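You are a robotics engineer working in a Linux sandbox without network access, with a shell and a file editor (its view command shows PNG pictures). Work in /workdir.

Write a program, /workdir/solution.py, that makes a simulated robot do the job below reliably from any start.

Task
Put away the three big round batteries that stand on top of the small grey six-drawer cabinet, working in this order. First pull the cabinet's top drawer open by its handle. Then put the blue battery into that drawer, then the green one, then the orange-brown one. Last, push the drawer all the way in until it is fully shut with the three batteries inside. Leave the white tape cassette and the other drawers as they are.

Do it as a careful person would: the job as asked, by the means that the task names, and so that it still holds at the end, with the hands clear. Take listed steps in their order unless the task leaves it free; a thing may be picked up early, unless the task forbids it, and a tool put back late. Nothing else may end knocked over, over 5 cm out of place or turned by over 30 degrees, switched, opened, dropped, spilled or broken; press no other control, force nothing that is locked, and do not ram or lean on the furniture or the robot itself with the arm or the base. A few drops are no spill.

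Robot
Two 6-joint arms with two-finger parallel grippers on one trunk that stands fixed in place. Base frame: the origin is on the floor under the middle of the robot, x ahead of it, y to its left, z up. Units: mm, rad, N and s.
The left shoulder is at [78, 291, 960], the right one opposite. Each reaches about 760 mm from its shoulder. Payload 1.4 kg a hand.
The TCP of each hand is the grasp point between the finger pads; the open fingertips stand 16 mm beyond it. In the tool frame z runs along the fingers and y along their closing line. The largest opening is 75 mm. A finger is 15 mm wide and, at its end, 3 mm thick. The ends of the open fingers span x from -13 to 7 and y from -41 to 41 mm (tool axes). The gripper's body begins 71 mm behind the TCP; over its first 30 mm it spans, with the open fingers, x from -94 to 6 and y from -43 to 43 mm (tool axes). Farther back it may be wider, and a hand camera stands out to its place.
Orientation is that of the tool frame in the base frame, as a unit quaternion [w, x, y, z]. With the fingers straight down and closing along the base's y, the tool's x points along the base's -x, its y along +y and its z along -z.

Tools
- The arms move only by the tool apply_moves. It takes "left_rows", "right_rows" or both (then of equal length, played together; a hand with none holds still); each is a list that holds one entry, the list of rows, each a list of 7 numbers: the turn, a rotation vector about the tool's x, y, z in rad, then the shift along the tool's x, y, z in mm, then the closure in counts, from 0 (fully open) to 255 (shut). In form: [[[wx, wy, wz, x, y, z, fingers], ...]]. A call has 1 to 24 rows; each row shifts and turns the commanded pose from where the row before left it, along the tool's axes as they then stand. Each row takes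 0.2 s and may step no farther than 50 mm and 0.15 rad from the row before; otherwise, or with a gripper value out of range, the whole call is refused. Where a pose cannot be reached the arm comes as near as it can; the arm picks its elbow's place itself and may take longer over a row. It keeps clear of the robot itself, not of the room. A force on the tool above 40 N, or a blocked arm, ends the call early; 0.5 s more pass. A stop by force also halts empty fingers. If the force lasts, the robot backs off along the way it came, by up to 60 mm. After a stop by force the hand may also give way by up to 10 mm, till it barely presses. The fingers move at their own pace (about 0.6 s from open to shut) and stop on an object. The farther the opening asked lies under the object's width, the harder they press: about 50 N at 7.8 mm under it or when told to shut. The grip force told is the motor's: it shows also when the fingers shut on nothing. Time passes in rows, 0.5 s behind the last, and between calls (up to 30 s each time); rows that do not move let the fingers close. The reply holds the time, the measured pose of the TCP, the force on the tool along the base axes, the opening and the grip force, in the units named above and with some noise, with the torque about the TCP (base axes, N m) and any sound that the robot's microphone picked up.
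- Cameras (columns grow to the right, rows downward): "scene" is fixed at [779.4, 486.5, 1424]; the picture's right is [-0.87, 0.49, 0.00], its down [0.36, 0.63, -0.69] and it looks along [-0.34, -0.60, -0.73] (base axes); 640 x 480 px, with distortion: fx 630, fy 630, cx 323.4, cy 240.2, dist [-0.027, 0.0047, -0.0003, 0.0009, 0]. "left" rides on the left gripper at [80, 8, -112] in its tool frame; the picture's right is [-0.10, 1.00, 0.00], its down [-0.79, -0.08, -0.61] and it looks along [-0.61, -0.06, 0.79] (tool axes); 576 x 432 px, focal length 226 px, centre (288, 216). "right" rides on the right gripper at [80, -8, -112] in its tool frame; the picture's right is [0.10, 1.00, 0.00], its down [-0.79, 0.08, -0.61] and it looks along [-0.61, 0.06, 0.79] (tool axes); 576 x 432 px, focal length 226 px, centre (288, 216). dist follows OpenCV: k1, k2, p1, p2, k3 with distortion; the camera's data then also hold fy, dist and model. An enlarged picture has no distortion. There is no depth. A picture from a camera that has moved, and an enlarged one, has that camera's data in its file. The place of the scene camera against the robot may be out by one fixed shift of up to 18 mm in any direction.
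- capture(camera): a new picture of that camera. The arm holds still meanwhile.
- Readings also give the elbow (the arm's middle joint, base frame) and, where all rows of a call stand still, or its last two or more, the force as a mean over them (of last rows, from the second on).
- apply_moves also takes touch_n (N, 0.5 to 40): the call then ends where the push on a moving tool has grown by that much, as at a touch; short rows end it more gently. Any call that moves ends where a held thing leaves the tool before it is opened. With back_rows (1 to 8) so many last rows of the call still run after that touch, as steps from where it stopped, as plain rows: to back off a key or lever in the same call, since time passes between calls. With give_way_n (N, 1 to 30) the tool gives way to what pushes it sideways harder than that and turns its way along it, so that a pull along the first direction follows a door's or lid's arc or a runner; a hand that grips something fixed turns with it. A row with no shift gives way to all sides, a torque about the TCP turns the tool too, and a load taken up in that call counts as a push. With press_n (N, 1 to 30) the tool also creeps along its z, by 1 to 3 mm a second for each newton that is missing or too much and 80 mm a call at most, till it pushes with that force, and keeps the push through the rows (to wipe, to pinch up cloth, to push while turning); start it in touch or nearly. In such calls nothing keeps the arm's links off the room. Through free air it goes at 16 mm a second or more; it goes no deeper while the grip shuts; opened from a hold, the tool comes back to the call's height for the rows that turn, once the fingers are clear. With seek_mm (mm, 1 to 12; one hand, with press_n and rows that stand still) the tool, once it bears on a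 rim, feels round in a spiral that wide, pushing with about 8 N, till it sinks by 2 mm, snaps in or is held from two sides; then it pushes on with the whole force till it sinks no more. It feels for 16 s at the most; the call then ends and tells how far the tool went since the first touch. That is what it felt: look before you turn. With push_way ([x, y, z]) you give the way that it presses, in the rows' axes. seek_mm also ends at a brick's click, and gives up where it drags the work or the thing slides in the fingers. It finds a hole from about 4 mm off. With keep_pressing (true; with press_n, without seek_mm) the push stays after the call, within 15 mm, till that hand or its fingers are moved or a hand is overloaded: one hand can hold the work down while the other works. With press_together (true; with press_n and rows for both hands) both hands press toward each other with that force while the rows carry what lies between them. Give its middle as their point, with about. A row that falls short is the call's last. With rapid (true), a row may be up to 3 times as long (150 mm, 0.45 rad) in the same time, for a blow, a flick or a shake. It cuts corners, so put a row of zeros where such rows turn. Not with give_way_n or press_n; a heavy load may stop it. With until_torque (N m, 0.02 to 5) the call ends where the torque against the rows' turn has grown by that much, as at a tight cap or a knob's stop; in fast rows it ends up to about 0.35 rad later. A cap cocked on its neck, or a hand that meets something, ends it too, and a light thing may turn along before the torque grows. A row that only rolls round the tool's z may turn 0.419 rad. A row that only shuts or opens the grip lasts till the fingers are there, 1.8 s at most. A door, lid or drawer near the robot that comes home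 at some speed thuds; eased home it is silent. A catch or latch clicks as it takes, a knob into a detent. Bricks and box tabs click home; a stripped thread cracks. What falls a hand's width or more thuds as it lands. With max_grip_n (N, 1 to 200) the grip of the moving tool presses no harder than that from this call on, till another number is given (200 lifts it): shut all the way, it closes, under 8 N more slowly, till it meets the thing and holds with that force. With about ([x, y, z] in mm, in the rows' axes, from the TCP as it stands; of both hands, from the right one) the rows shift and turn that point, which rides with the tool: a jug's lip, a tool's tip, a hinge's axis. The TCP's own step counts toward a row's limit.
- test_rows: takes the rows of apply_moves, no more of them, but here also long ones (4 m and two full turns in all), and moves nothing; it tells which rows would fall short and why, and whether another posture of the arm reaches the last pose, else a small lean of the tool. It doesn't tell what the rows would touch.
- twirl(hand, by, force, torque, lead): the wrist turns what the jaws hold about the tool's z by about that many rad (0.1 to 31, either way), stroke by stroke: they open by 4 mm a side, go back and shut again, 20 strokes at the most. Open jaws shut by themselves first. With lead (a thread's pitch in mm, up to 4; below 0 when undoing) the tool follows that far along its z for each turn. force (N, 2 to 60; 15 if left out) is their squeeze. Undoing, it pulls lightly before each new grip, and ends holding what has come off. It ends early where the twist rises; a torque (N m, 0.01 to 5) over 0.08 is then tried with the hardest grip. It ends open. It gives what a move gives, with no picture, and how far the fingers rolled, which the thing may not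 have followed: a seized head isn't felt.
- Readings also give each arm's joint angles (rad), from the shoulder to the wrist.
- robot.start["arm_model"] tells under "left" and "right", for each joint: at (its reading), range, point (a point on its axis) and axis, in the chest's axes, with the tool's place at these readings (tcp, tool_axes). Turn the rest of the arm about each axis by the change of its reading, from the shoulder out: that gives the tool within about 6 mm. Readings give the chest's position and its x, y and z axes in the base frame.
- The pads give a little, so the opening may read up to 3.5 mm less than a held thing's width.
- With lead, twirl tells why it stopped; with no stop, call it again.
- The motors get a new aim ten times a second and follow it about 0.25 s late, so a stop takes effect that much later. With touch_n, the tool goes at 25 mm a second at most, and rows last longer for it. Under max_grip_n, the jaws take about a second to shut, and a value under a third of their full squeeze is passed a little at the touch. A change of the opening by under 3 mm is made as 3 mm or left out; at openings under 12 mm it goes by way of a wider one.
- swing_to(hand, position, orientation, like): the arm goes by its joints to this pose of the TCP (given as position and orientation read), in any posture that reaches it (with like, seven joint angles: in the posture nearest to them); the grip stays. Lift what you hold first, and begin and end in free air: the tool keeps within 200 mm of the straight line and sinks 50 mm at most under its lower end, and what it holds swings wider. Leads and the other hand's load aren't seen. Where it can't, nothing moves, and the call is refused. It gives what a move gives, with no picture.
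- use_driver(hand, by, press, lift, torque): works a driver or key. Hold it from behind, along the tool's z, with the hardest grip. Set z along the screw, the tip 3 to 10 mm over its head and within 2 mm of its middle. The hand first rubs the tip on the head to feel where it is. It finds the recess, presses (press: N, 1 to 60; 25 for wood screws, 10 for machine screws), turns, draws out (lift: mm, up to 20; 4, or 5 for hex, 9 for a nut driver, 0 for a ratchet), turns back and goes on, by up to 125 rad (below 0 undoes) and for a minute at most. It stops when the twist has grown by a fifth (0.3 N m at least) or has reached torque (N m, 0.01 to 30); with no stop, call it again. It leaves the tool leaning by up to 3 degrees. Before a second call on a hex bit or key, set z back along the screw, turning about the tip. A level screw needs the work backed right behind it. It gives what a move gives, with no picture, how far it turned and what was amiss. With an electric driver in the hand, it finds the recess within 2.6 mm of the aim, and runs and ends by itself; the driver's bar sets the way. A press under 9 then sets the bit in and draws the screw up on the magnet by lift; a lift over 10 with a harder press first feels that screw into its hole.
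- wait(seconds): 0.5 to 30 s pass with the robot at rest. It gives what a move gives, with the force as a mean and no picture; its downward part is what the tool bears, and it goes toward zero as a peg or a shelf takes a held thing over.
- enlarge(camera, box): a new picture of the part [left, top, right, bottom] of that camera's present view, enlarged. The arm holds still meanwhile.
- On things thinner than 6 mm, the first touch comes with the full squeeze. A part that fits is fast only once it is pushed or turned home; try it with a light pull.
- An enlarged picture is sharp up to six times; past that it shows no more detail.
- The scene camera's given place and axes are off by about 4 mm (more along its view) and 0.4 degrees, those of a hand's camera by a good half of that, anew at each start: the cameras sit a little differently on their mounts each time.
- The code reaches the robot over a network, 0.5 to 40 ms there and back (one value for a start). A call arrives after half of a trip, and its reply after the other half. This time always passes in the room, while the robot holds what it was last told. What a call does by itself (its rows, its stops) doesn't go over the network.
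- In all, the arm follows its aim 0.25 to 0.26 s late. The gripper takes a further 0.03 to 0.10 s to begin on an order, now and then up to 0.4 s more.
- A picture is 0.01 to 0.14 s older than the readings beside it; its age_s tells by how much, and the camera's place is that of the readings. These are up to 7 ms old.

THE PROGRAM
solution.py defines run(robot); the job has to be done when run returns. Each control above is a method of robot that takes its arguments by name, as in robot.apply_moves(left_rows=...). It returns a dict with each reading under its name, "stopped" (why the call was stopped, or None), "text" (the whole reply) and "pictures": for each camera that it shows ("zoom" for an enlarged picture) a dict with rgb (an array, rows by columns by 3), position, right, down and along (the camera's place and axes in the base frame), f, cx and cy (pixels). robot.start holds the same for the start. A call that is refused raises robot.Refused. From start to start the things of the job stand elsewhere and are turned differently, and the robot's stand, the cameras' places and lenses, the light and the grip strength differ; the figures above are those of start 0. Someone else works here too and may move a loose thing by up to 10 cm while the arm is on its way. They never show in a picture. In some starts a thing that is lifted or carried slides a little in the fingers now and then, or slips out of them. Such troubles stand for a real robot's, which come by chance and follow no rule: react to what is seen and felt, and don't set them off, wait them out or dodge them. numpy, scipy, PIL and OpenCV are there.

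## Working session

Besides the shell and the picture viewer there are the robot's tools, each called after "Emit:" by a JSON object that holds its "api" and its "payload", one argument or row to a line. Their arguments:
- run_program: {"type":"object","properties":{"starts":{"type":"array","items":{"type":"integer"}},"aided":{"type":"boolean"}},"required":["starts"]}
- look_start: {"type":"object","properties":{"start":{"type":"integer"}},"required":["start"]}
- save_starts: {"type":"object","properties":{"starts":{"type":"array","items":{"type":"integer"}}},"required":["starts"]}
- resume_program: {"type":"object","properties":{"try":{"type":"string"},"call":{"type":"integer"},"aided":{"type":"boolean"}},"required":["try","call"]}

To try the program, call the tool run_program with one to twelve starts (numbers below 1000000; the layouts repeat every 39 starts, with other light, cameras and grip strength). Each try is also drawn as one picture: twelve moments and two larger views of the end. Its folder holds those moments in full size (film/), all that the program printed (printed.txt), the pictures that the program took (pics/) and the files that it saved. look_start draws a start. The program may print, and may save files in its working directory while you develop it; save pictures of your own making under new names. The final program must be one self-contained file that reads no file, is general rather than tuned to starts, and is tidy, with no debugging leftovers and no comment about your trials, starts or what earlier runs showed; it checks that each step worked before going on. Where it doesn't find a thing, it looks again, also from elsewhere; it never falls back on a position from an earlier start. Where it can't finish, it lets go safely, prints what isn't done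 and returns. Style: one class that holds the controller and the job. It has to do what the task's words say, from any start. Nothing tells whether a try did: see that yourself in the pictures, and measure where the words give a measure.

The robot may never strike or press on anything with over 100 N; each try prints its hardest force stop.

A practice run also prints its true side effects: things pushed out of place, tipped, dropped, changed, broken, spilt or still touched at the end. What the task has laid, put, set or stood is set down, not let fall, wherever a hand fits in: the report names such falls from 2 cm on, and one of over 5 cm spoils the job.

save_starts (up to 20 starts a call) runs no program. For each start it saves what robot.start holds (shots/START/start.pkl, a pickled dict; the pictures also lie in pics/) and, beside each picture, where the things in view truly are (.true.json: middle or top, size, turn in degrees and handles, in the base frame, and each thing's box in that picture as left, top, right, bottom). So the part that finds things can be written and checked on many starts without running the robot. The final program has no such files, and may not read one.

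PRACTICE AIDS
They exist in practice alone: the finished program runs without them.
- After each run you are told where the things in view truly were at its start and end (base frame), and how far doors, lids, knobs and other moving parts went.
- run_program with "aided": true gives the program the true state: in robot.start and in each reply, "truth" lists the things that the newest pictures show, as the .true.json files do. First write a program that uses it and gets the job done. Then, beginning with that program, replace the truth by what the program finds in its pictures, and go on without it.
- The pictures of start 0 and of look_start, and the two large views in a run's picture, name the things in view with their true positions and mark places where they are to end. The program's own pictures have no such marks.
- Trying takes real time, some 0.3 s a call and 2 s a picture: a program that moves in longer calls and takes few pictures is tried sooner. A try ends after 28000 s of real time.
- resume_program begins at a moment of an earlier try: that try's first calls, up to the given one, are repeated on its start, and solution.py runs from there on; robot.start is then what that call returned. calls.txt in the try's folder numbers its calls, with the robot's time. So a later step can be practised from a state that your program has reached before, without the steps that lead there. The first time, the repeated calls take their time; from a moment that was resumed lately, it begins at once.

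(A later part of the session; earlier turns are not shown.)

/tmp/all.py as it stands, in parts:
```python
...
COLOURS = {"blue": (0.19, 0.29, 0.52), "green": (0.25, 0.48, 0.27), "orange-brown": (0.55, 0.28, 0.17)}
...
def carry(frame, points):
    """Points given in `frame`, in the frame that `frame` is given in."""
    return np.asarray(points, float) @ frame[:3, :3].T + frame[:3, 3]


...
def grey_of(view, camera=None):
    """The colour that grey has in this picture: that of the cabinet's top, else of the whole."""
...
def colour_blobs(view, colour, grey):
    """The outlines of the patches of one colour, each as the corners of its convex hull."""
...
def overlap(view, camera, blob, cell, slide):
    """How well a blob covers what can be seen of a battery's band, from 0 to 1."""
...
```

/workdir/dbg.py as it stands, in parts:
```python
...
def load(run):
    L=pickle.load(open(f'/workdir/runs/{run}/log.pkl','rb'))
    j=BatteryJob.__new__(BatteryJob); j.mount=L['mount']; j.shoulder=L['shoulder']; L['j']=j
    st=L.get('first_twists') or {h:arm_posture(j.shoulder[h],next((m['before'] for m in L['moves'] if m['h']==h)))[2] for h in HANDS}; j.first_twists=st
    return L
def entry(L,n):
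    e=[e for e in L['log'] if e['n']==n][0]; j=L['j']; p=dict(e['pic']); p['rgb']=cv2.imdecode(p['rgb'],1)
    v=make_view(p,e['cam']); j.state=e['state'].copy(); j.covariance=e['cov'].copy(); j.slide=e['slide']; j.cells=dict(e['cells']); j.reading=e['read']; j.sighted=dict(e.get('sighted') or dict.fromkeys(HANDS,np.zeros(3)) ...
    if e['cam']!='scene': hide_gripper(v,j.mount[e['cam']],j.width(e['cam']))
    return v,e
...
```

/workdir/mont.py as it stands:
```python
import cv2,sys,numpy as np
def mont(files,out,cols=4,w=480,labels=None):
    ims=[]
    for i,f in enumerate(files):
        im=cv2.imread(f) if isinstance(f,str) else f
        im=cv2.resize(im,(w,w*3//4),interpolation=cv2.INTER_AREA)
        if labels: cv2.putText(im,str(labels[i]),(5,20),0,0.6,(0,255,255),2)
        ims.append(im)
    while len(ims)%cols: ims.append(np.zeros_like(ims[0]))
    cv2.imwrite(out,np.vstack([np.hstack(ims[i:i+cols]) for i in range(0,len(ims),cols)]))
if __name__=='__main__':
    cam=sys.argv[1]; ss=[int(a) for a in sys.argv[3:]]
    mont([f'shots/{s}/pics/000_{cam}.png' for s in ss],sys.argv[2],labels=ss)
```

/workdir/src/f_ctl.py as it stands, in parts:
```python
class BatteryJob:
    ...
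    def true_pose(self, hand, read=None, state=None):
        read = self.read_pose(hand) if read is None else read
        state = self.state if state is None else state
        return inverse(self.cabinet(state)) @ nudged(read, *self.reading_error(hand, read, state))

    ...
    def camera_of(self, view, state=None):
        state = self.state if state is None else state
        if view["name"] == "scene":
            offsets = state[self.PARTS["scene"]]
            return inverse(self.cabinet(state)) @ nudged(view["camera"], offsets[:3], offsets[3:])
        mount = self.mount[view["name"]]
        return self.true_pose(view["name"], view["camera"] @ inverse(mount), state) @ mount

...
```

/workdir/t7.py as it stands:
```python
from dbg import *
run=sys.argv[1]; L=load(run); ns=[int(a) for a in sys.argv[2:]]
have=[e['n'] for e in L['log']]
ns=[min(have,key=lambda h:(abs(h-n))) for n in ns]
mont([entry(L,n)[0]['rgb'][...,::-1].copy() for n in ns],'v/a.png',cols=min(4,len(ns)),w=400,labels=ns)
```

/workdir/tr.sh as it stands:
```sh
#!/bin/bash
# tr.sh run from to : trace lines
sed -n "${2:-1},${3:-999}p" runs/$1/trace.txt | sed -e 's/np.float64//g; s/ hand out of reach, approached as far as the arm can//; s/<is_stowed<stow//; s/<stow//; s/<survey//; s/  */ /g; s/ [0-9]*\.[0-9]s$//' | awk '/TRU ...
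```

```bash
cd /workdir && W=170 ./tr.sh 056_start50 | grep -E "plan_|SWEEP|note_things|shut_on|sweep|joint 4|lift" | cut -c1-170 | head -90
```

```text
 > note_things b[136.2 27.7 649.6] g[106.7 111.3 649.5] o[221. -5. 649.7] cass [346.8 0.3 640. ]
 > plan_handle right [-90. 12.] 260.0
 > note_things b[137.2 27.5 649.9] g[105.7 111.9 649.7] o[220.4 -5.6 649.8] cass [347.8 0.6 640. ]
 > plan_borrow right [131.2 25.1 671. ] az 23 tilt 54 b for o m48
 > plan_borrow right [100.1 108.6 670.8] az 30 tilt 54 g for o m47
 > plan_pick right [137.2 27.5 664.9] az 23 tilt 59 bite 16 open 75 room 16 lim [7.9] b m137
 > plan_pick left [105.7 111.9 664.7] az -29 tilt 44 bite 16 open 75 room 30 lim [2.3] g m141
 > note_things b[137.5 25.5 650. ] g[108. 110.1 649.4] o[219. -3.9 649.6] cass [347. 0.6 640. ]
 > plan_pick left [108. 110.1 664.4] az -29 tilt 44 bite 16 open 75 room 28 lim [2.5] g m141
67 79.3 l 4 grip<shut_on<pick [107. 110.7 662. ] F [ 3 -2 1] w 30.6
68 81.5 l 8 shift<lift<put [ 96.7 115.1 672. ] F [ 7 -2 -6] w 30.6
69 83.4 l 7 shift<lift<put [ 97.5 114.7 693.8] F [ 7 -2 -6] w 30.6
 > plan_carry [ 32.7 40.9 662.4] az -44 tilt 44 via [ 65.1 77.8 685. ] cell [ 32. 40. 650.]
 > note_things b[137.5 27.7 649.9] g[ 27. 39.5 649.7] o[220.5 -5.7 649.8] cass [346.6 0. 640. ]
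 > plan_borrow None
 > plan_borrow right [ 20.3 38.6 678.5] az 8 tilt 29 g for o m57
 > note_things b[138.4 27.3 649.7] g[ 27.7 40.4 648.9] o[218.9 -6.7 649.9] cass [346.8 -0.2 640. ]
 > plan_borrow right [ 20.9 39.4 677.7] az 8 tilt 29 g for o m58
99 117.2 r 4 grip<shut_on<pick [ 23.6 41.7 678.2] F [-5 -3 2] w 31.5
100 121.3 r 18 shift<lift<bring_nearer [ 13.3 34.8 750.8] F [ 0 1 -4] w 31.5
101 123.2 r 7 shift<lift<bring_nearer [ 14.1 35.2 777.3] F [ 0 1 -4] w 31.5
 > note_things b?[138.4 27.3 649.7] g?[ 27.7 40.4 648.9] o[225.1 -4.1 650.3] cass [347.4 -0.3 640. ]
 > note_things b[138. 26.8 650.2] g?[ 27.7 40.4 648.9] o[225.5 -3.8 649.6] cass [348.6 -1. 640. ]
 > hover SWEEP [217.6 -54.9 693.2] az 20 tilt 70 roll 0 {'length': 108.0, 'past': 12.78, 'inward': 0.05, 'gain': 26.3, 'gap': 15.14}
135 155.2 r 9 swing<sweep<reach_out<bring_nearer [213.8 -39.8 695.1] F [-1 -1 0] w 31.3
136 157.5 r 9 swing<sweep<reach_out<bring_nearer [209.4 -18.9 698.3] F [ 1 -1 -2] w 31.3
137 159.8 r 9 swing<sweep<reach_out<bring_nearer [200.2 0.7 693.3] F [-2 -2 -1] w 31.3
138 162.2 r 9 swing<sweep<reach_out<bring_nearer [192.8 21.1 693.5] F [-4 -2 -1] w 31.3
139 164.5 r 9 swing<sweep<reach_out<bring_nearer [186. 41. 694.9] F [-1 -1 -1] w 31.3
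140 167.3 r 11 swing<sweep<reach_out<bring_nearer [192. 22. 693.1] F [ 0 1 -1] w 31.3
147 179.1 r 10 shift<lift<put [192.4 23.5 774.6] F [ 6 2 -5] w 31.3
 > plan_carry [ 30.8 -99.6 676.3] az -36 tilt 31 via [ 18.4 -33.7 699.9] cell [ 32. -100. 650.]
 > note_things b[138.8 27.8 649.9] g[ 33.8 -101.7 649.7] o[187.4 77.6 649.7] cass [347.4 0.8 640. ]
 > plan_pick right [138.8 27.8 664.9] az 23 tilt 59 bite 16 open 75 room 14 lim [8.] b m136
 > note_things b[137.6 28.3 650.1] g[ 32.8 -102.9 649.9] o[192.2 78.7 649.6] cass [347.2 0.3 640. ]
 > plan_pick right [137.6 28.3 665.1] az 23 tilt 59 bite 16 open 75 room 20 lim [6.7] b m139
177 214.3 r 4 grip<shut_on<pick [137.9 27.8 665. ] F [-5 -2 4] w 32.0
178 216.4 r 8 shift<lift<put [127.3 23.6 666.9] F [ 6 2 -6] w 32.0
179 218.6 r 8 shift<lift<put [126.4 23.3 694.9] F [ 6 3 -5] w 32.0
 > plan_carry [-68.9 -12.3 560.4] az 68 tilt 57 via [ 28.7 5.5 686.7] cell [-70. -14. 546.]
 > note_things b[-64.8 -10.8 545.9] g[ 34. -101.7 649.7] o[189.2 76. 649.8] cass [348.2 0.4 640. ]
 > note_things b[-65.2 -9.1 545.9] g[ 34.1 -101.6 649.7] o[188.8 75.7 649.8] cass [347.4 0.8 640. ]
 > plan_pick right [ 34.1 -101.6 664.7] az 10 tilt 25 bite 16 open 75 room 48 lim [8.] g m144
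 > note_things b[-65.3 -11.4 545.9] g[ 35.5 -100.8 648.9] o?[188.8 75.7 649.8] cass [347.1 0.3 640. ]
 > plan_pick right [ 35.5 -100.8 663.9] az 10 tilt 25 bite 16 open 75 room 44 lim [8.7] g m144
213 258.1 r 4 grip<shut_on<pick [ 34.9 -101. 663.3] F [-2 0 1] w 31.3
214 260.2 r 8 shift<lift<put [ 25.3 -103.5 675.3] F [ 5 2 -4] w 31.3
215 262.0 r 6 shift<lift<put [ 26.7 -103. 692.5] F [ 5 2 -3] w 31.3
 > plan_carry [-83.4 56.4 559.1] az 86 tilt 27 via [-28.4 -23.3 686.1] cell [-84. 56. 546.]
 > note_things b[-66. -7.6 545.9] g[-77.9 62.3 546. ] o[188.9 75.5 649.8] cass [348.2 0.4 640. ]
 > note_things b[-65.6 -8.4 545.9] g[-78.3 63. 546. ] o[189.1 75.7 649.8] cass [347.6 0.7 640. ]
 > plan_pick left [185.8 77.6 678.7] az -30 tilt 69 bite 11 open 75 room 0 lim [2.3] o m100
 > note_things b[-66.3 -10.9 545.9] g?[-78.3 63. 546. ] o[190.2 74.5 649.4] cass [347.5 0.1 640. ]
 > plan_pick left [186.7 76.6 678.7] az -30 tilt 69 bite 11 open 75 room 0 lim [2.8] o m100
272 323.9 l 4 grip<shut_on<pinch<reach_out<pick [190.5 73.6 680.2] F [-5 2 3] w 30.4
 > plan_carry [-153.1 53.2 577.3] az -95 tilt 67 via [ 11.7 67.2 703.5] cell [-154. 56. 546.]
 > plan_carry None
286 343.3 l 12 move<set_down<put [-156.9 61.9 689.6] F [0 1 3] w 30.4 left: row 4 (row 4: joint 4 at its end (1 is at the shoulder); short by 2.0 mm and 0.07 rad)
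288 346.2 l 8 shift<lift<put [-160.9 63.7 715.5] F [ 1 -1 -5] w 30.4
 > plan_carry None
290 347.5 l 24 move<set_down<put [-122.4 65.4 710.6] F [0 1 0] w 30.4 left: row 3 (row 3: joint 4 at its end (1 is at the shoulder); short by 18.0 mm and 0.07 rad)
 > plan_carry None
293 349.5 l 24 move<set_down<put [-85.2 67.7 702.7] F [-2 0 3] w 30.4 left: row 3 (row 3: joint 4 at its end (1 is at the shoulder); short by 17.0 mm and 0.07 rad)
295 352.2 l 7 shift<lift<put [-91.1 69.4 715. ] F [ 2 0 -5] w 30.4
 > plan_carry None
297 353.9 l 24 move<set_down<put [-12.7 72.3 705.4] F [-3 0 3] w 30.4 left: row 5 (row 5: joint 4 at its end (1 is at the shoulder); short by 17.0 mm and 0.07 rad)
299 356.6 l 7 shift<lift<put [-19.4 74. 713.4] F [ 1 -1 -5] w 30.4
 > plan_carry None
305 367.9 l 13 shift<lift<put [170.9 94.9 710.6] F [ 6 1 -8] w 30.4
 > plan_carry [ 26.7 -70.3 681.1] az -52 tilt 94 via [ 98.8 12.3 763.3] cell [ 32. -80. 650.]
 > plan_carry [ 23.8 -76.8 681.2] az -12 tilt 84 via [ 22.2 -72.2 703.7] cell [ 32. -80. 650.]
 > plan_carry [ 28.7 -94.9 681.6] az -43 tilt 79 via [ 24.1 -84.2 704.3] cell [ 32. -100. 650.]
 > note_things b[-64.5 -10.3 545.9] g[-78. 62.3 546. ] o[ 28.1 -102.7 649.7] cass [348. 0.4 640. ]
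 > plan_pick right [ 28.1 -102.7 664.7] az 10 tilt 18 bite 16 open 75 room 25 lim [8.2] o m143
 > note_things b[-65.2 -11.9 545.9] g[-78.7 61.4 545.9] o[ 28.6 -101.8 649. ] cass [347.3 -0.4 640. ]
 > plan_pick right [ 28.6 -101.8 664. ] az 14 tilt 18 bite 16 open 75 room 19 lim [9.5] o m143
344 411.2 r 4 grip<shut_on<pick [ 29.1 -101.5 663.8] F [4 1 1] w 31.5
345 413.4 r 8 shift<lift<put [ 21.5 -103.8 678.1] F [ 5 1 -4] w 31.5
346 415.1 r 6 shift<lift<put [ 20.9 -103.6 694.1] F [ 6 2 -4] w 31.5
 > plan_carry [-139.1 -54.3 558.7] az 77 tilt 21 via [-29.6 16.6 685.8] cell [-140. -56. 546.]
 > note_things b[-64.1 -10.4 545.9] g[-78.1 62.6 546. ] o[-137.2 -48.4 545.9] cass [347.6 0.8 640. ]
 > plan_handle right [-90. 0.] -10.0
```

```bash
cd /workdir && W=200 ./tr.sh 056_start50 268 320 | grep -vE "calibrate|measure_slide" | cut -c1-200
```

```text
 > note_things b[-64.8 -10.8 545.9] g[ 34. -101.7 649.7] o[189.2 76. 649.8] cass [348.2 0.4 640. ]
 > note_things b[-65.2 -9.1 545.9] g[ 34.1 -101.6 649.7] o[188.8 75.7 649.8] cass [347.4 0.8 640. ]
 > plan_pick right [ 34.1 -101.6 664.7] az 10 tilt 25 bite 16 open 75 room 48 lim [8.] g m144
202 246.2 r 13 move<travel<hover<pick [ 22.4 -102. 780.8] F [-6 -2 1] w 74.8
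203 247.7 r 5 move<hover<pick [ 21.9 -102.3 715.1] F [-3 0 2] w 74.8
 > note_things b[-65.3 -11.4 545.9] g[ 35.5 -100.8 648.9] o?[188.8 75.7 649.8] cass [347.1 0.3 640. ]
 > close_look True [ 21.2 -104. 715.1] az 9 tilt 25 s [-1. -0.5 0.1]
 > plan_pick right [ 35.5 -100.8 663.9] az 10 tilt 25 bite 16 open 75 room 44 lim [8.7] g m144
207 250.9 r 8 move<pick [ 35.3 -99.3 671.3] F [-6 -2 2] w 74.8
 > close_look True [ 36.7 -99.5 669.2] az 10 tilt 25 s [ 0.3 -0.7 -2. ]
209 252.3 r 4 settle<pick [ 38.9 -99.7 667. ] F [-3 -1 3] w 74.8
210 253.7 r 4 settle<pick [ 37.3 -100.1 664.1] F [0 1 2] w 74.8
211 255.0 r 4 settle<pick [ 33.7 -101.1 661.8] F [1 0 2] w 74.8
212 256.4 r 4 settle<pick [ 32.4 -101.4 661.1] F [-5 -2 1] w 74.8
213 258.1 r 4 grip<shut_on<pick [ 34.9 -101. 663.3] F [-2 0 1] w 31.3
 TRUTH 213 {'slide': 234.7, 'cells': [(-64, -10, 545, 0), (35, -100, 650, 0), (189, 76, 650, 0)]}
214 260.2 r 8 shift<lift<put [ 25.3 -103.5 675.3] F [ 5 2 -4] w 31.3
 TRUTH 214 {'slide': 234.7, 'cells': [(-64, -10, 545, 0), (24, -103, 661, 2), (189, 76, 650, 0)]}
215 262.0 r 6 shift<lift<put [ 26.7 -103. 692.5] F [ 5 2 -3] w 31.3
 TRUTH 215 {'slide': 234.7, 'cells': [(-64, -10, 545, 0), (26, -103, 678, 2), (189, 76, 650, 0)]}
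 > still_held True [3.3 0.5 5.5] tilt -27.0
 > plan_carry [-83.4 56.4 559.1] az 86 tilt 27 via [-28.4 -23.3 686.1] cell [-84. 56. 546.]
218 265.9 r 16 move<put [-86.5 56.5 683.3] F [-1 -1 1] w 31.3
 TRUTH 218 {'slide': 234.7, 'cells': [(-64, -10, 545, 0), (-87, 55, 669, 1), (189, 76, 650, 0)]}
 > still_held True [3.6 0.6 4.7] tilt -26.8
221 267.5 r 4 move<set_down<put [-84.9 56.5 684.1] F [-1 0 0] w 31.3
 TRUTH 221 {'slide': 234.7, 'cells': [(-64, -10, 545, 0), (-86, 56, 669, 1), (189, 76, 650, 0)]}
222 270.2 r 11 shift<set_down<put [-85.7 55.6 569.1] F [-3 -2 2] w 31.3
 TRUTH 222 {'slide': 234.7, 'cells': [(-64, -10, 545, 0), (-87, 55, 555, 1), (189, 76, 650, 0)]}
 > still_held True [4.1 0.4 3.4] tilt -26.6
224 271.7 r 4 settle<set_down<put [-82.4 59.5 567.5] F [-5 -4 4] w 31.3
 TRUTH 224 {'slide': 234.7, 'cells': [(-64, -10, 545, 0), (-82, 58, 553, 1), (189, 76, 650, 0)]}
225 273.4 r 6 shift<set_down<put [-82.2 58.9 560.4] F [-4 -3 3] w 31.3
 TRUTH 225 {'slide': 234.7, 'cells': [(-64, -10, 545, 0), (-82, 58, 546, 1), (189, 76, 650, 0)]}
226 274.8 r 4 shift<set_down<put [-78.4 61.5 560.4] F [-3 -2 5] w 31.3
 TRUTH 226 {'slide': 234.7, 'cells': [(-64, -10, 545, 0), (-78, 61, 546, 2), (189, 76, 650, 0)]}
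227 276.3 r 4 grip<set_down<put [-77.4 62.1 559.5] F [-4 -2 4] w 54.3
 TRUTH 227 {'slide': 234.7, 'cells': [(-64, -10, 545, 0), (-78, 62, 545, 0), (189, 76, 650, 0)]}
228 278.8 r 10 shift<park [-79.7 59.1 753.9] F [ 1 0 -1] w 54.3
230 282.4 r 15 move<travel<park [-128. -296.7 928.6] F [ 0 1 -3] w 75.0
```

```bash
cd /workdir && awk '$1==272,$1==320' runs/056_start50/trace.txt | grep -vE "calibrate|measure_slide" | sed -E 's/ +/ /g; s/<stow//' | cut -c1-190; grep -n "^29[0-9] \|^30[0-9] " runs/056_start50/calls.txt | head -0
```

```text
272 323.9 l 4 grip<shut_on<pinch<reach_out<pick [190.5 73.6 680.2] F [-5 2 3] w 30.4
 TRUTH 272 {'slide': 234.7, 'cells': [(-64, -10, 545, 0), (-78, 62, 545, 0), (188, 74, 650, 0)]}
273 325.3 l 4 swing<take_up_play<reach_out<pick [190.5 73.5 680.6] F [-3 1 0] w 30.4
274 326.6 l 4 swing<take_up_play<reach_out<pick [190.7 73.1 680.4] F [ 4 -1 -2] w 30.4
275 327.9 l 4 swing<take_up_play<reach_out<pick [190.9 73.4 680.5] F [0 0 0] w 30.4
276 329.3 l 4 swing<take_up_play<reach_out<pick [190.9 73.3 680.7] F [-2 1 -1] w 30.4
277 330.6 l 4 swing<take_up_play<reach_out<pick [190.6 73.4 681.4] F [ 6 -3 -5] w 30.4
 TRUTH 277 {'slide': 234.7, 'cells': [(-64, -10, 545, 0), (-78, 62, 545, 0), (188, 75, 650, 0)]}
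278 332.0 l 4 swing<take_up_play<reach_out<pick [190.8 73.5 682. ] F [ 2 -1 -3] w 30.4
 TRUTH 278 {'slide': 234.7, 'cells': [(-64, -10, 545, 0), (-78, 62, 545, 0), (187, 75, 651, 1)]}
279 334.9 l 12 shift<reach_out<pick [177.7 79.1 703. ] F [ 6 -3 -4] w 30.4
 TRUTH 279 {'slide': 234.7, 'cells': [(-64, -10, 545, 0), (-78, 62, 545, 0), (173, 81, 671, 2)]}
 > still_held True [23.8 -1.1 7. ] tilt -67.4 0.1s
 > plan_carry [-153.1 53.2 577.3] az -95 tilt 67 via [ 11.7 67.2 703.5] cell [-154. 56. 546.] 0.1s
282 340.4 l 24 move<put [-158.6 58.5 694.7] F [ 2 0 -4] w 30.4
 TRUTH 282 {'slide': 234.7, 'cells': [(-64, -10, 545, 0), (-78, 62, 545, 0), (-162, 62, 662, 5)]}
283 341.4 l 2 move<put [-158.7 58.5 694.7] F [ 1 -1 -6] w 30.4
 > still_held True [34. -4.7 -8.9] tilt -105.6 0.1s
 > plan_carry None 0.0s
286 343.3 l 12 move<set_down<put [-156.9 61.9 689.6] F [0 1 3] w 30.4 left hand out of reach, approached as far as the arm can: row 4 (row 4: joint 4 at its end (1 is at the shoulder); short
 TRUTH 286 {'slide': 234.7, 'cells': [(-64, -10, 545, 0), (-78, 62, 545, 0), (-164, 51, 661, 15)]}
 TRUTH 287 {'slide': 234.7, 'cells': [(-64, -10, 545, 0), (-78, 62, 545, 0), (-165, 52, 659, 15)]}
288 346.2 l 8 shift<lift<put [-160.9 63.7 715.5] F [ 1 -1 -5] w 30.4
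 TRUTH 288 {'slide': 234.7, 'cells': [(-64, -10, 545, 0), (-78, 62, 545, 0), (-169, 54, 687, 15)]}
 > still_held True [34. -4.7 -8.9] tilt -105.6 0.1s
 > plan_carry None 0.0s
290 347.5 l 24 move<set_down<put [-122.4 65.4 710.6] F [0 1 0] w 30.4 left hand out of reach, approached as far as the arm can: row 3 (row 3: joint 4 at its end (1 is at the shoulder); short
 TRUTH 290 {'slide': 234.7, 'cells': [(-64, -10, 545, 0), (-78, 62, 545, 0), (-129, 54, 682, 15)]}
 TRUTH 291 {'slide': 234.7, 'cells': [(-64, -10, 545, 0), (-78, 62, 545, 0), (-130, 55, 681, 15)]}
 > still_held True [34. -4.7 -8.9] tilt -105.6 0.1s
 > plan_carry None 0.0s
293 349.5 l 24 move<set_down<put [-85.2 67.7 702.7] F [-2 0 3] w 30.4 left hand out of reach, approached as far as the arm can: row 3 (row 3: joint 4 at its end (1 is at the shoulder); short
 TRUTH 293 {'slide': 234.7, 'cells': [(-64, -10, 545, 0), (-78, 62, 545, 0), (-91, 56, 675, 16)]}
 TRUTH 294 {'slide': 234.7, 'cells': [(-64, -10, 545, 0), (-78, 62, 545, 0), (-93, 57, 670, 15)]}
295 352.2 l 7 shift<lift<put [-91.1 69.4 715. ] F [ 2 0 -5] w 30.4
 TRUTH 295 {'slide': 234.7, 'cells': [(-64, -10, 545, 0), (-78, 62, 545, 0), (-97, 58, 686, 15)]}
 > still_held True [34. -4.7 -8.9] tilt -105.6 0.1s
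 > plan_carry None 0.0s
297 353.9 l 24 move<set_down<put [-12.7 72.3 705.4] F [-3 0 3] w 30.4 left hand out of reach, approached as far as the arm can: row 5 (row 5: joint 4 at its end (1 is at the shoulder); short
 TRUTH 297 {'slide': 234.7, 'cells': [(-64, -10, 545, 0), (-78, 62, 545, 0), (-15, 58, 678, 18)]}
 TRUTH 298 {'slide': 234.7, 'cells': [(-64, -10, 545, 0), (-78, 62, 545, 0), (-18, 59, 673, 17)]}
299 356.6 l 7 shift<lift<put [-19.4 74. 713.4] F [ 1 -1 -5] w 30.4
 TRUTH 299 {'slide': 234.7, 'cells': [(-64, -10, 545, 0), (-78, 62, 545, 0), (-22, 61, 685, 17)]}
 > still_held True [34. -4.7 -8.9] tilt -105.6 0.1s
 > plan_carry None 0.0s
301 362.0 l 24 move<set_down<put [168.9 97.4 686. ] F [ 6 -1 -6] w 30.4
 TRUTH 301 {'slide': 234.7, 'cells': [(-64, -10, 545, 0), (-78, 62, 545, 0), (182, 88, 660, 32)]}
302 363.1 l 3 move<set_down<put [168.7 97.4 685.7] F [ 4 0 -4] w 30.4
303 364.7 l 5 shift<set_down<put [171. 96.7 685. ] F [ 0 3 -5] w 30.4
 TRUTH 303 {'slide': 234.7, 'cells': [(-64, -10, 545, 0), (-78, 62, 545, 0), (184, 88, 658, 31)]}
 > still_held True [34. -4.7 -8.9] tilt -105.6 0.1s
305 367.9 l 13 shift<lift<put [170.9 94.9 710.6] F [ 6 1 -8] w 30.4
 TRUTH 305 {'slide': 234.7, 'cells': [(-64, -10, 545, 0), (-78, 62, 545, 0), (182, 87, 683, 28)]}
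 > still_held True [25.1 -1.8 9.4] tilt -93.6 0.1s
 > plan_carry [ 26.7 -70.3 681.1] az -52 tilt 94 via [ 98.8 12.3 763.3] cell [ 32. -80. 650.] 0.1s
308 372.5 l 19 move<put [ 20.6 -67.5 741.5] F [ 2 -2 -6] w 30.4
 TRUTH 308 {'slide': 234.7, 'cells': [(-64, -10, 545, 0), (-78, 62, 545, 0), (23, -78, 711, 21)]}
 > still_held True [23.5 -1.4 11.1] tilt -84.1 0.1s
 > plan_carry [ 23.8 -76.8 681.2] az -12 tilt 84 via [ 22.2 -72.2 703.7] cell [ 32. -80. 650.] 0.0s
312 375.8 l 12 move<put [ 19.6 -72.7 691. ] F [-4 5 3] w 30.4
 TRUTH 312 {'slide': 234.7, 'cells': [(-64, -10, 545, 0), (-78, 62, 545, 0), (26, -73, 660, 14)]}
 > still_held True [23.4 -1.4 10.4] tilt -79.3 0.1s
 > plan_carry [ 28.7 -94.9 681.6] az -43 tilt 79 via [ 24.1 -84.2 704.3] cell [ 32. -100. 650.] 0.0s
316 378.7 l 10 move<put [ 20.5 -89.2 683.9] F [-2 1 -1] w 30.4
 TRUTH 316 {'slide': 234.7, 'cells': [(-64, -10, 545, 0), (-78, 62, 545, 0), (18, -94, 652, 6)]}
 > still_held True [23.5 -1.5 9.9] tilt -77.3 0.1s
319 380.4 l 4 move<set_down<put [ 28.3 -95.3 682.6] F [-4 5 4] w 30.4
 TRUTH 319 {'slide': 234.7, 'cells': [(-64, -10, 545, 0), (-78, 62, 545, 0), (26, -101, 652, 7)]}
320 381.8 l 4 shift<set_down<put [ 28.3 -95.3 683.3] F [ 1 -3 -3] w 30.4
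```

```bash
cd /workdir && python3 t7.py 056_start50 280 285 289 306
```

```text
(no output)
```

View /workdir/v/a.png

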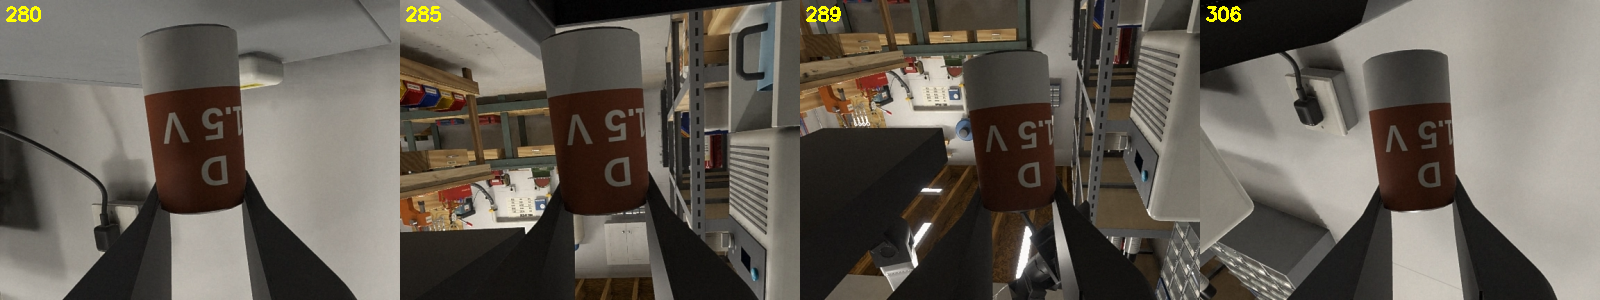

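```bash
cd /workdir && cat > /tmp/h.py <<'EOF'
import re,glob,numpy as np
n=0
for f in sorted(glob.glob('/workdir/runs/0[4-5][0-9]_start*/trace.txt')):
    prev=None; call=None
    for l in open(f):
        if l[0].isdigit():
            call=l.split()[0]
            if 'shut_on' in l: prev=None
        m=re.search(r'still_held True \[(.*?)\] tilt (\S+)',l)
        if m:
            v=np.array([*map(float,m[1].split()),float(m[2])]); n+=1
            if prev is not None and (np.linalg.norm((v-prev)[:3])>3 or abs(v[3]-prev[3])>3.5): print(f.split('/')[3],call,prev,(v-prev).round(1))
            prev=v
print(n)
EOF
python3 /tmp/h.py; cat > /tmp/o.py <<'EOF'
import sys; sys.path.insert(0,'/workdir')
from dbg import *
L=load('056_start50'); j=L['j']; ims=[]
g=grey_of(*(lambda v:(v,j.camera_of(v)))(entry(L,251)[0]))
for n in (280,285,289):
    v,e=entry(L,n); im=v['rgb'][...,::-1].copy()
    for b in colour_blobs(v,COLOURS['orange-brown'],g)[:2]: cv2.polylines(im,[b.astype(np.int32)],True,(0,255,0),1)
    ims.append(im)
mont(ims,'/workdir/v/a.png',cols=3,w=520)
print([ (e['n'],e['cam'],e['st']) for e in L['log'] if 244<e['n']<256])
EOF
python3 /tmp/o.py
```

```text
040_start25 325 [ 17.2  -5.2  17.1 -56.3] [ 2.4  1.9 -0.8 -9.1]
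040_start25 393 [  7.2  -3.1   4.4 -48.6] [ 4.2 -1.6 -6.2 -4.1]
040_start27 173 [  8.1   1.4   4.3 -34.5] [ 1.2 -0.2 -3.3 -0.2]
040_start30 162 [ 18.   -0.3   3.2 -62. ] [3.7 0.  2.4 1.3]
040_start35 164 [ 18.2   0.   10.  -69.9] [ 1.8  3.1 -5.   2.1]
040_start35 204 [  1.3   2.2   5.  -38.5] [16.8  2.9  7.   7.3]
040_start35 208 [ 18.1   5.1  12.  -31.2] [ 0.4  0.2 -0.3  3.8]
041_start30 66 [  1.7  -0.6   3.5 -57.4] [8.2 0.4 5.6 6.3]
041_start35 103 [ 19.7   2.6   4.7 -65.2] [ 3.1  0.6  0.5 -0.5]
041_start35 134 [  5.3   2.1   6.9 -38.6] [ 1.5  0.1 -3.8 -0.3]
046_start6 167 [  4.7   0.3   5.4 -39.1] [ 1.4  0.1 -3.6 -0.3]
048_start79 193 [  7.    0.    5.8 -44.1] [ 5.1  1.9 -2.1 -5.1]
048_start79 197 [ 12.1   1.9   3.7 -49.2] [-1.2 -1.2  0.6  7.5]
049_start47 60 [  7.3  -2.    4.4 -57.2] [10.3 -0.4  6.6  5. ]
049_start52 137 [ -0.4  -0.9   3.2 -38.1] [ 1.5  0.1 -3.5  0. ]
049_start53 64 [  5.7  -0.7   3.  -48.8] [9.  0.3 6.1 6. ]
049_start53 68 [ 14.7  -0.4   9.1 -42.8] [ 0.9  0.  -3.2 -0.7]
051_start57 169 [  7.   -0.6   5.1 -33.5] [ 1.1  0.1 -2.9 -0.1]
053_start67 140 [  6.1  -1.5   4.4 -43.7] [ 1.3  0.1 -3.  -0.2]
053_start68 112 [ 10.2  -0.9   6.4 -53.3] [ 3.3 -0.3  0.8  3.1]
054_start114 69 [  2.5   0.7   4.7 -47.1] [ 3.7  0.  -0.4  1.7]
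054_start114 177 [ -1.9   2.6  11.4 -46.1] [  5.2  -2.   -7.6 -10.3]
054_start116 159 [  5.3   0.    3.4 -32.7] [-1.1 -0.1 -0.2 -4.7]
054_start118 185 [  3.7   0.5   5.6 -38.2] [ 1.1 -0.2 -2.8  0.3]
054_start75 205 [  3.4   0.4   5.  -38.9] [ 2.2  0.2 -3.2  0. ]
054_start76 103 [  7.3   0.9   6.  -39.5] [ 1.3  0.1 -3.4 -0.2]
056_start50 283 [ 23.8  -1.1   7.  -67.4] [ 10.2  -3.6 -15.9 -38.2]
056_start50 305 [  34.    -4.7   -8.9 -105.6] [-8.9  2.9 18.3 12. ]
056_start50 308 [ 25.1  -1.8   9.4 -93.6] [-1.6  0.4  1.7  9.5]
056_start50 312 [ 23.5  -1.4  11.1 -84.1] [-0.1  0.  -0.7  4.8]
477Traceback (most recent call last):
  File "/tmp/o.py", line 4, in <module>
    g=grey_of(*(lambda v:(v,j.camera_of(v)))(entry(L,251)[0]))
                                             ~~~~~^^^^^^^
  File "/workdir/dbg.py", line 27, in entry
    e=[e for e in L['log'] if e['n']==n][0]; j=L['j']; p=dict(e['pic']); p['rgb']=cv2.imdecode(p['rgb'],1)
      ~~~~~~~~~~~~~~~~~~~~~~~~~~~~~~~~~~^^^
IndexError: list index out of range
```

View /workdir/v/a.png

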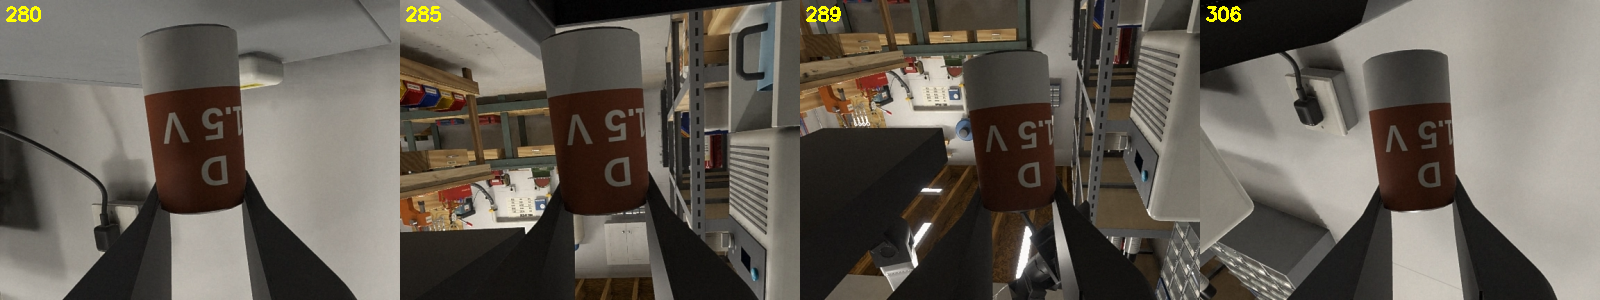

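```bash
cd /workdir && cat > t8.py <<'EOF'
# collect still_held pictures -> /tmp/held.pkl
from dbg import *
import os
out=[]
for d in sorted(glob.glob('/workdir/runs/0[4-5][0-9]_start*')):
    run=os.path.basename(d)
    if not os.path.exists(d+'/log.pkl'): continue
    L=load(run); j=L['j']; grey={}
    for e in L['log']:
        if e['st'].startswith('look<hover') and e['cam']!='scene':
            v,_=entry(L,e['n']); grey[e['cam']]=grey_of(v,j.camera_of(v))
        if e['st'].startswith('still_held') and e['holding']:
            h,c=e['holding']; v,_=entry(L,e['n']); w=carry(j.true_pose(h),c[:3,3])
            best=max(COLOURS,key=lambda n:max([overlap(v,j.mount[h],b,c,None) for b in colour_blobs(v,COLOURS[n],grey[h])[:1]],default=0))
            out.append(dict(run=run,n=e['n'],view={k:v[k] for k in v if k!='tone'},mount=j.mount[h],cell=c,grey=grey[h],name=best))
pickle.dump(out,open('/tmp/held.pkl','wb')); print(len(out))
EOF
time python3 t8.py; cat src/b_view.py
```

```text
477
# ------------------------------------------------------------------ pictures

def make_view(picture, name="scene"):
    """A picture freed of distortion, with its pinhole camera."""
    rgb, f = np.asarray(picture["rgb"], np.uint8), float(picture["f"])
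    centre = np.array([picture["cx"], picture["cy"]]) - 0.5
    if picture.get("dist") is not None and np.any(picture["dist"]):
        ideal = np.array([[f, 0, centre[0]], [0, f, centre[1]], [0, 0, 1]])
        real = ideal.copy()
        real[1, 1] = picture.get("fy", f)
        rgb = cv2.undistort(rgb, real, np.asarray(picture["dist"], float), None, ideal)
    axes = np.array([picture["right"], picture["down"], picture["along"]], float).T
    log = np.log(rgb.astype(np.float32) + 12)
    return {"name": name, "rgb": rgb, "f": f, "centre": centre,
            "camera": pose(picture["position"], Rotation.from_matrix(axes).as_matrix()),
            "tone": np.dstack([log.mean(axis=2), log[..., 0] - log[..., 2]]),
            "free": np.ones(rgb.shape[:2], bool)}


def project(view, camera, points):
    """Pixels of points; NaN for those behind the camera."""
    local = (np.asarray(points, float) - camera[:3, 3]) @ camera[:3, :3]
    return pixels_of(view, local)


def pixels_of(view, local):
    depth = np.where(local[..., 2:] > 15, local[..., 2:], np.nan)
    return view["centre"] + view["f"] * local[..., :2] / depth


def ray(view, camera, pixel):
    flat = (np.asarray(pixel, float) - view["centre"]) / view["f"]
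    return unit(np.concatenate([flat, np.ones_like(flat[..., :1])], -1) @ camera[:3, :3].T)


def in_sight(view, pixels, margin=3):
    """Which pixels lie in the free part of the picture, and their rows and columns."""
    height, width = view["free"].shape
    col, row = np.moveaxis(np.nan_to_num(pixels, nan=-1e3), -1, 0)
    inside = (col > margin) & (col < width - 1 - margin) & (row > margin) & (row < height - 1 - margin)
    col, row = (np.where(inside, v + 0.5, 0).astype(int) for v in (col, row))
    return inside & view["free"][row, col], row, col


def sample(image, pixels):
    flat = np.nan_to_num(pixels).astype(np.float32).reshape(len(pixels), -1, 2)
    values = cv2.remap(image, flat, None, cv2.INTER_LINEAR, borderMode=cv2.BORDER_REPLICATE)
    return values.reshape(pixels.shape[:-1] + image.shape[2:])


real	0m28.169s
user	0m26.327s
sys	0m2.357s
```

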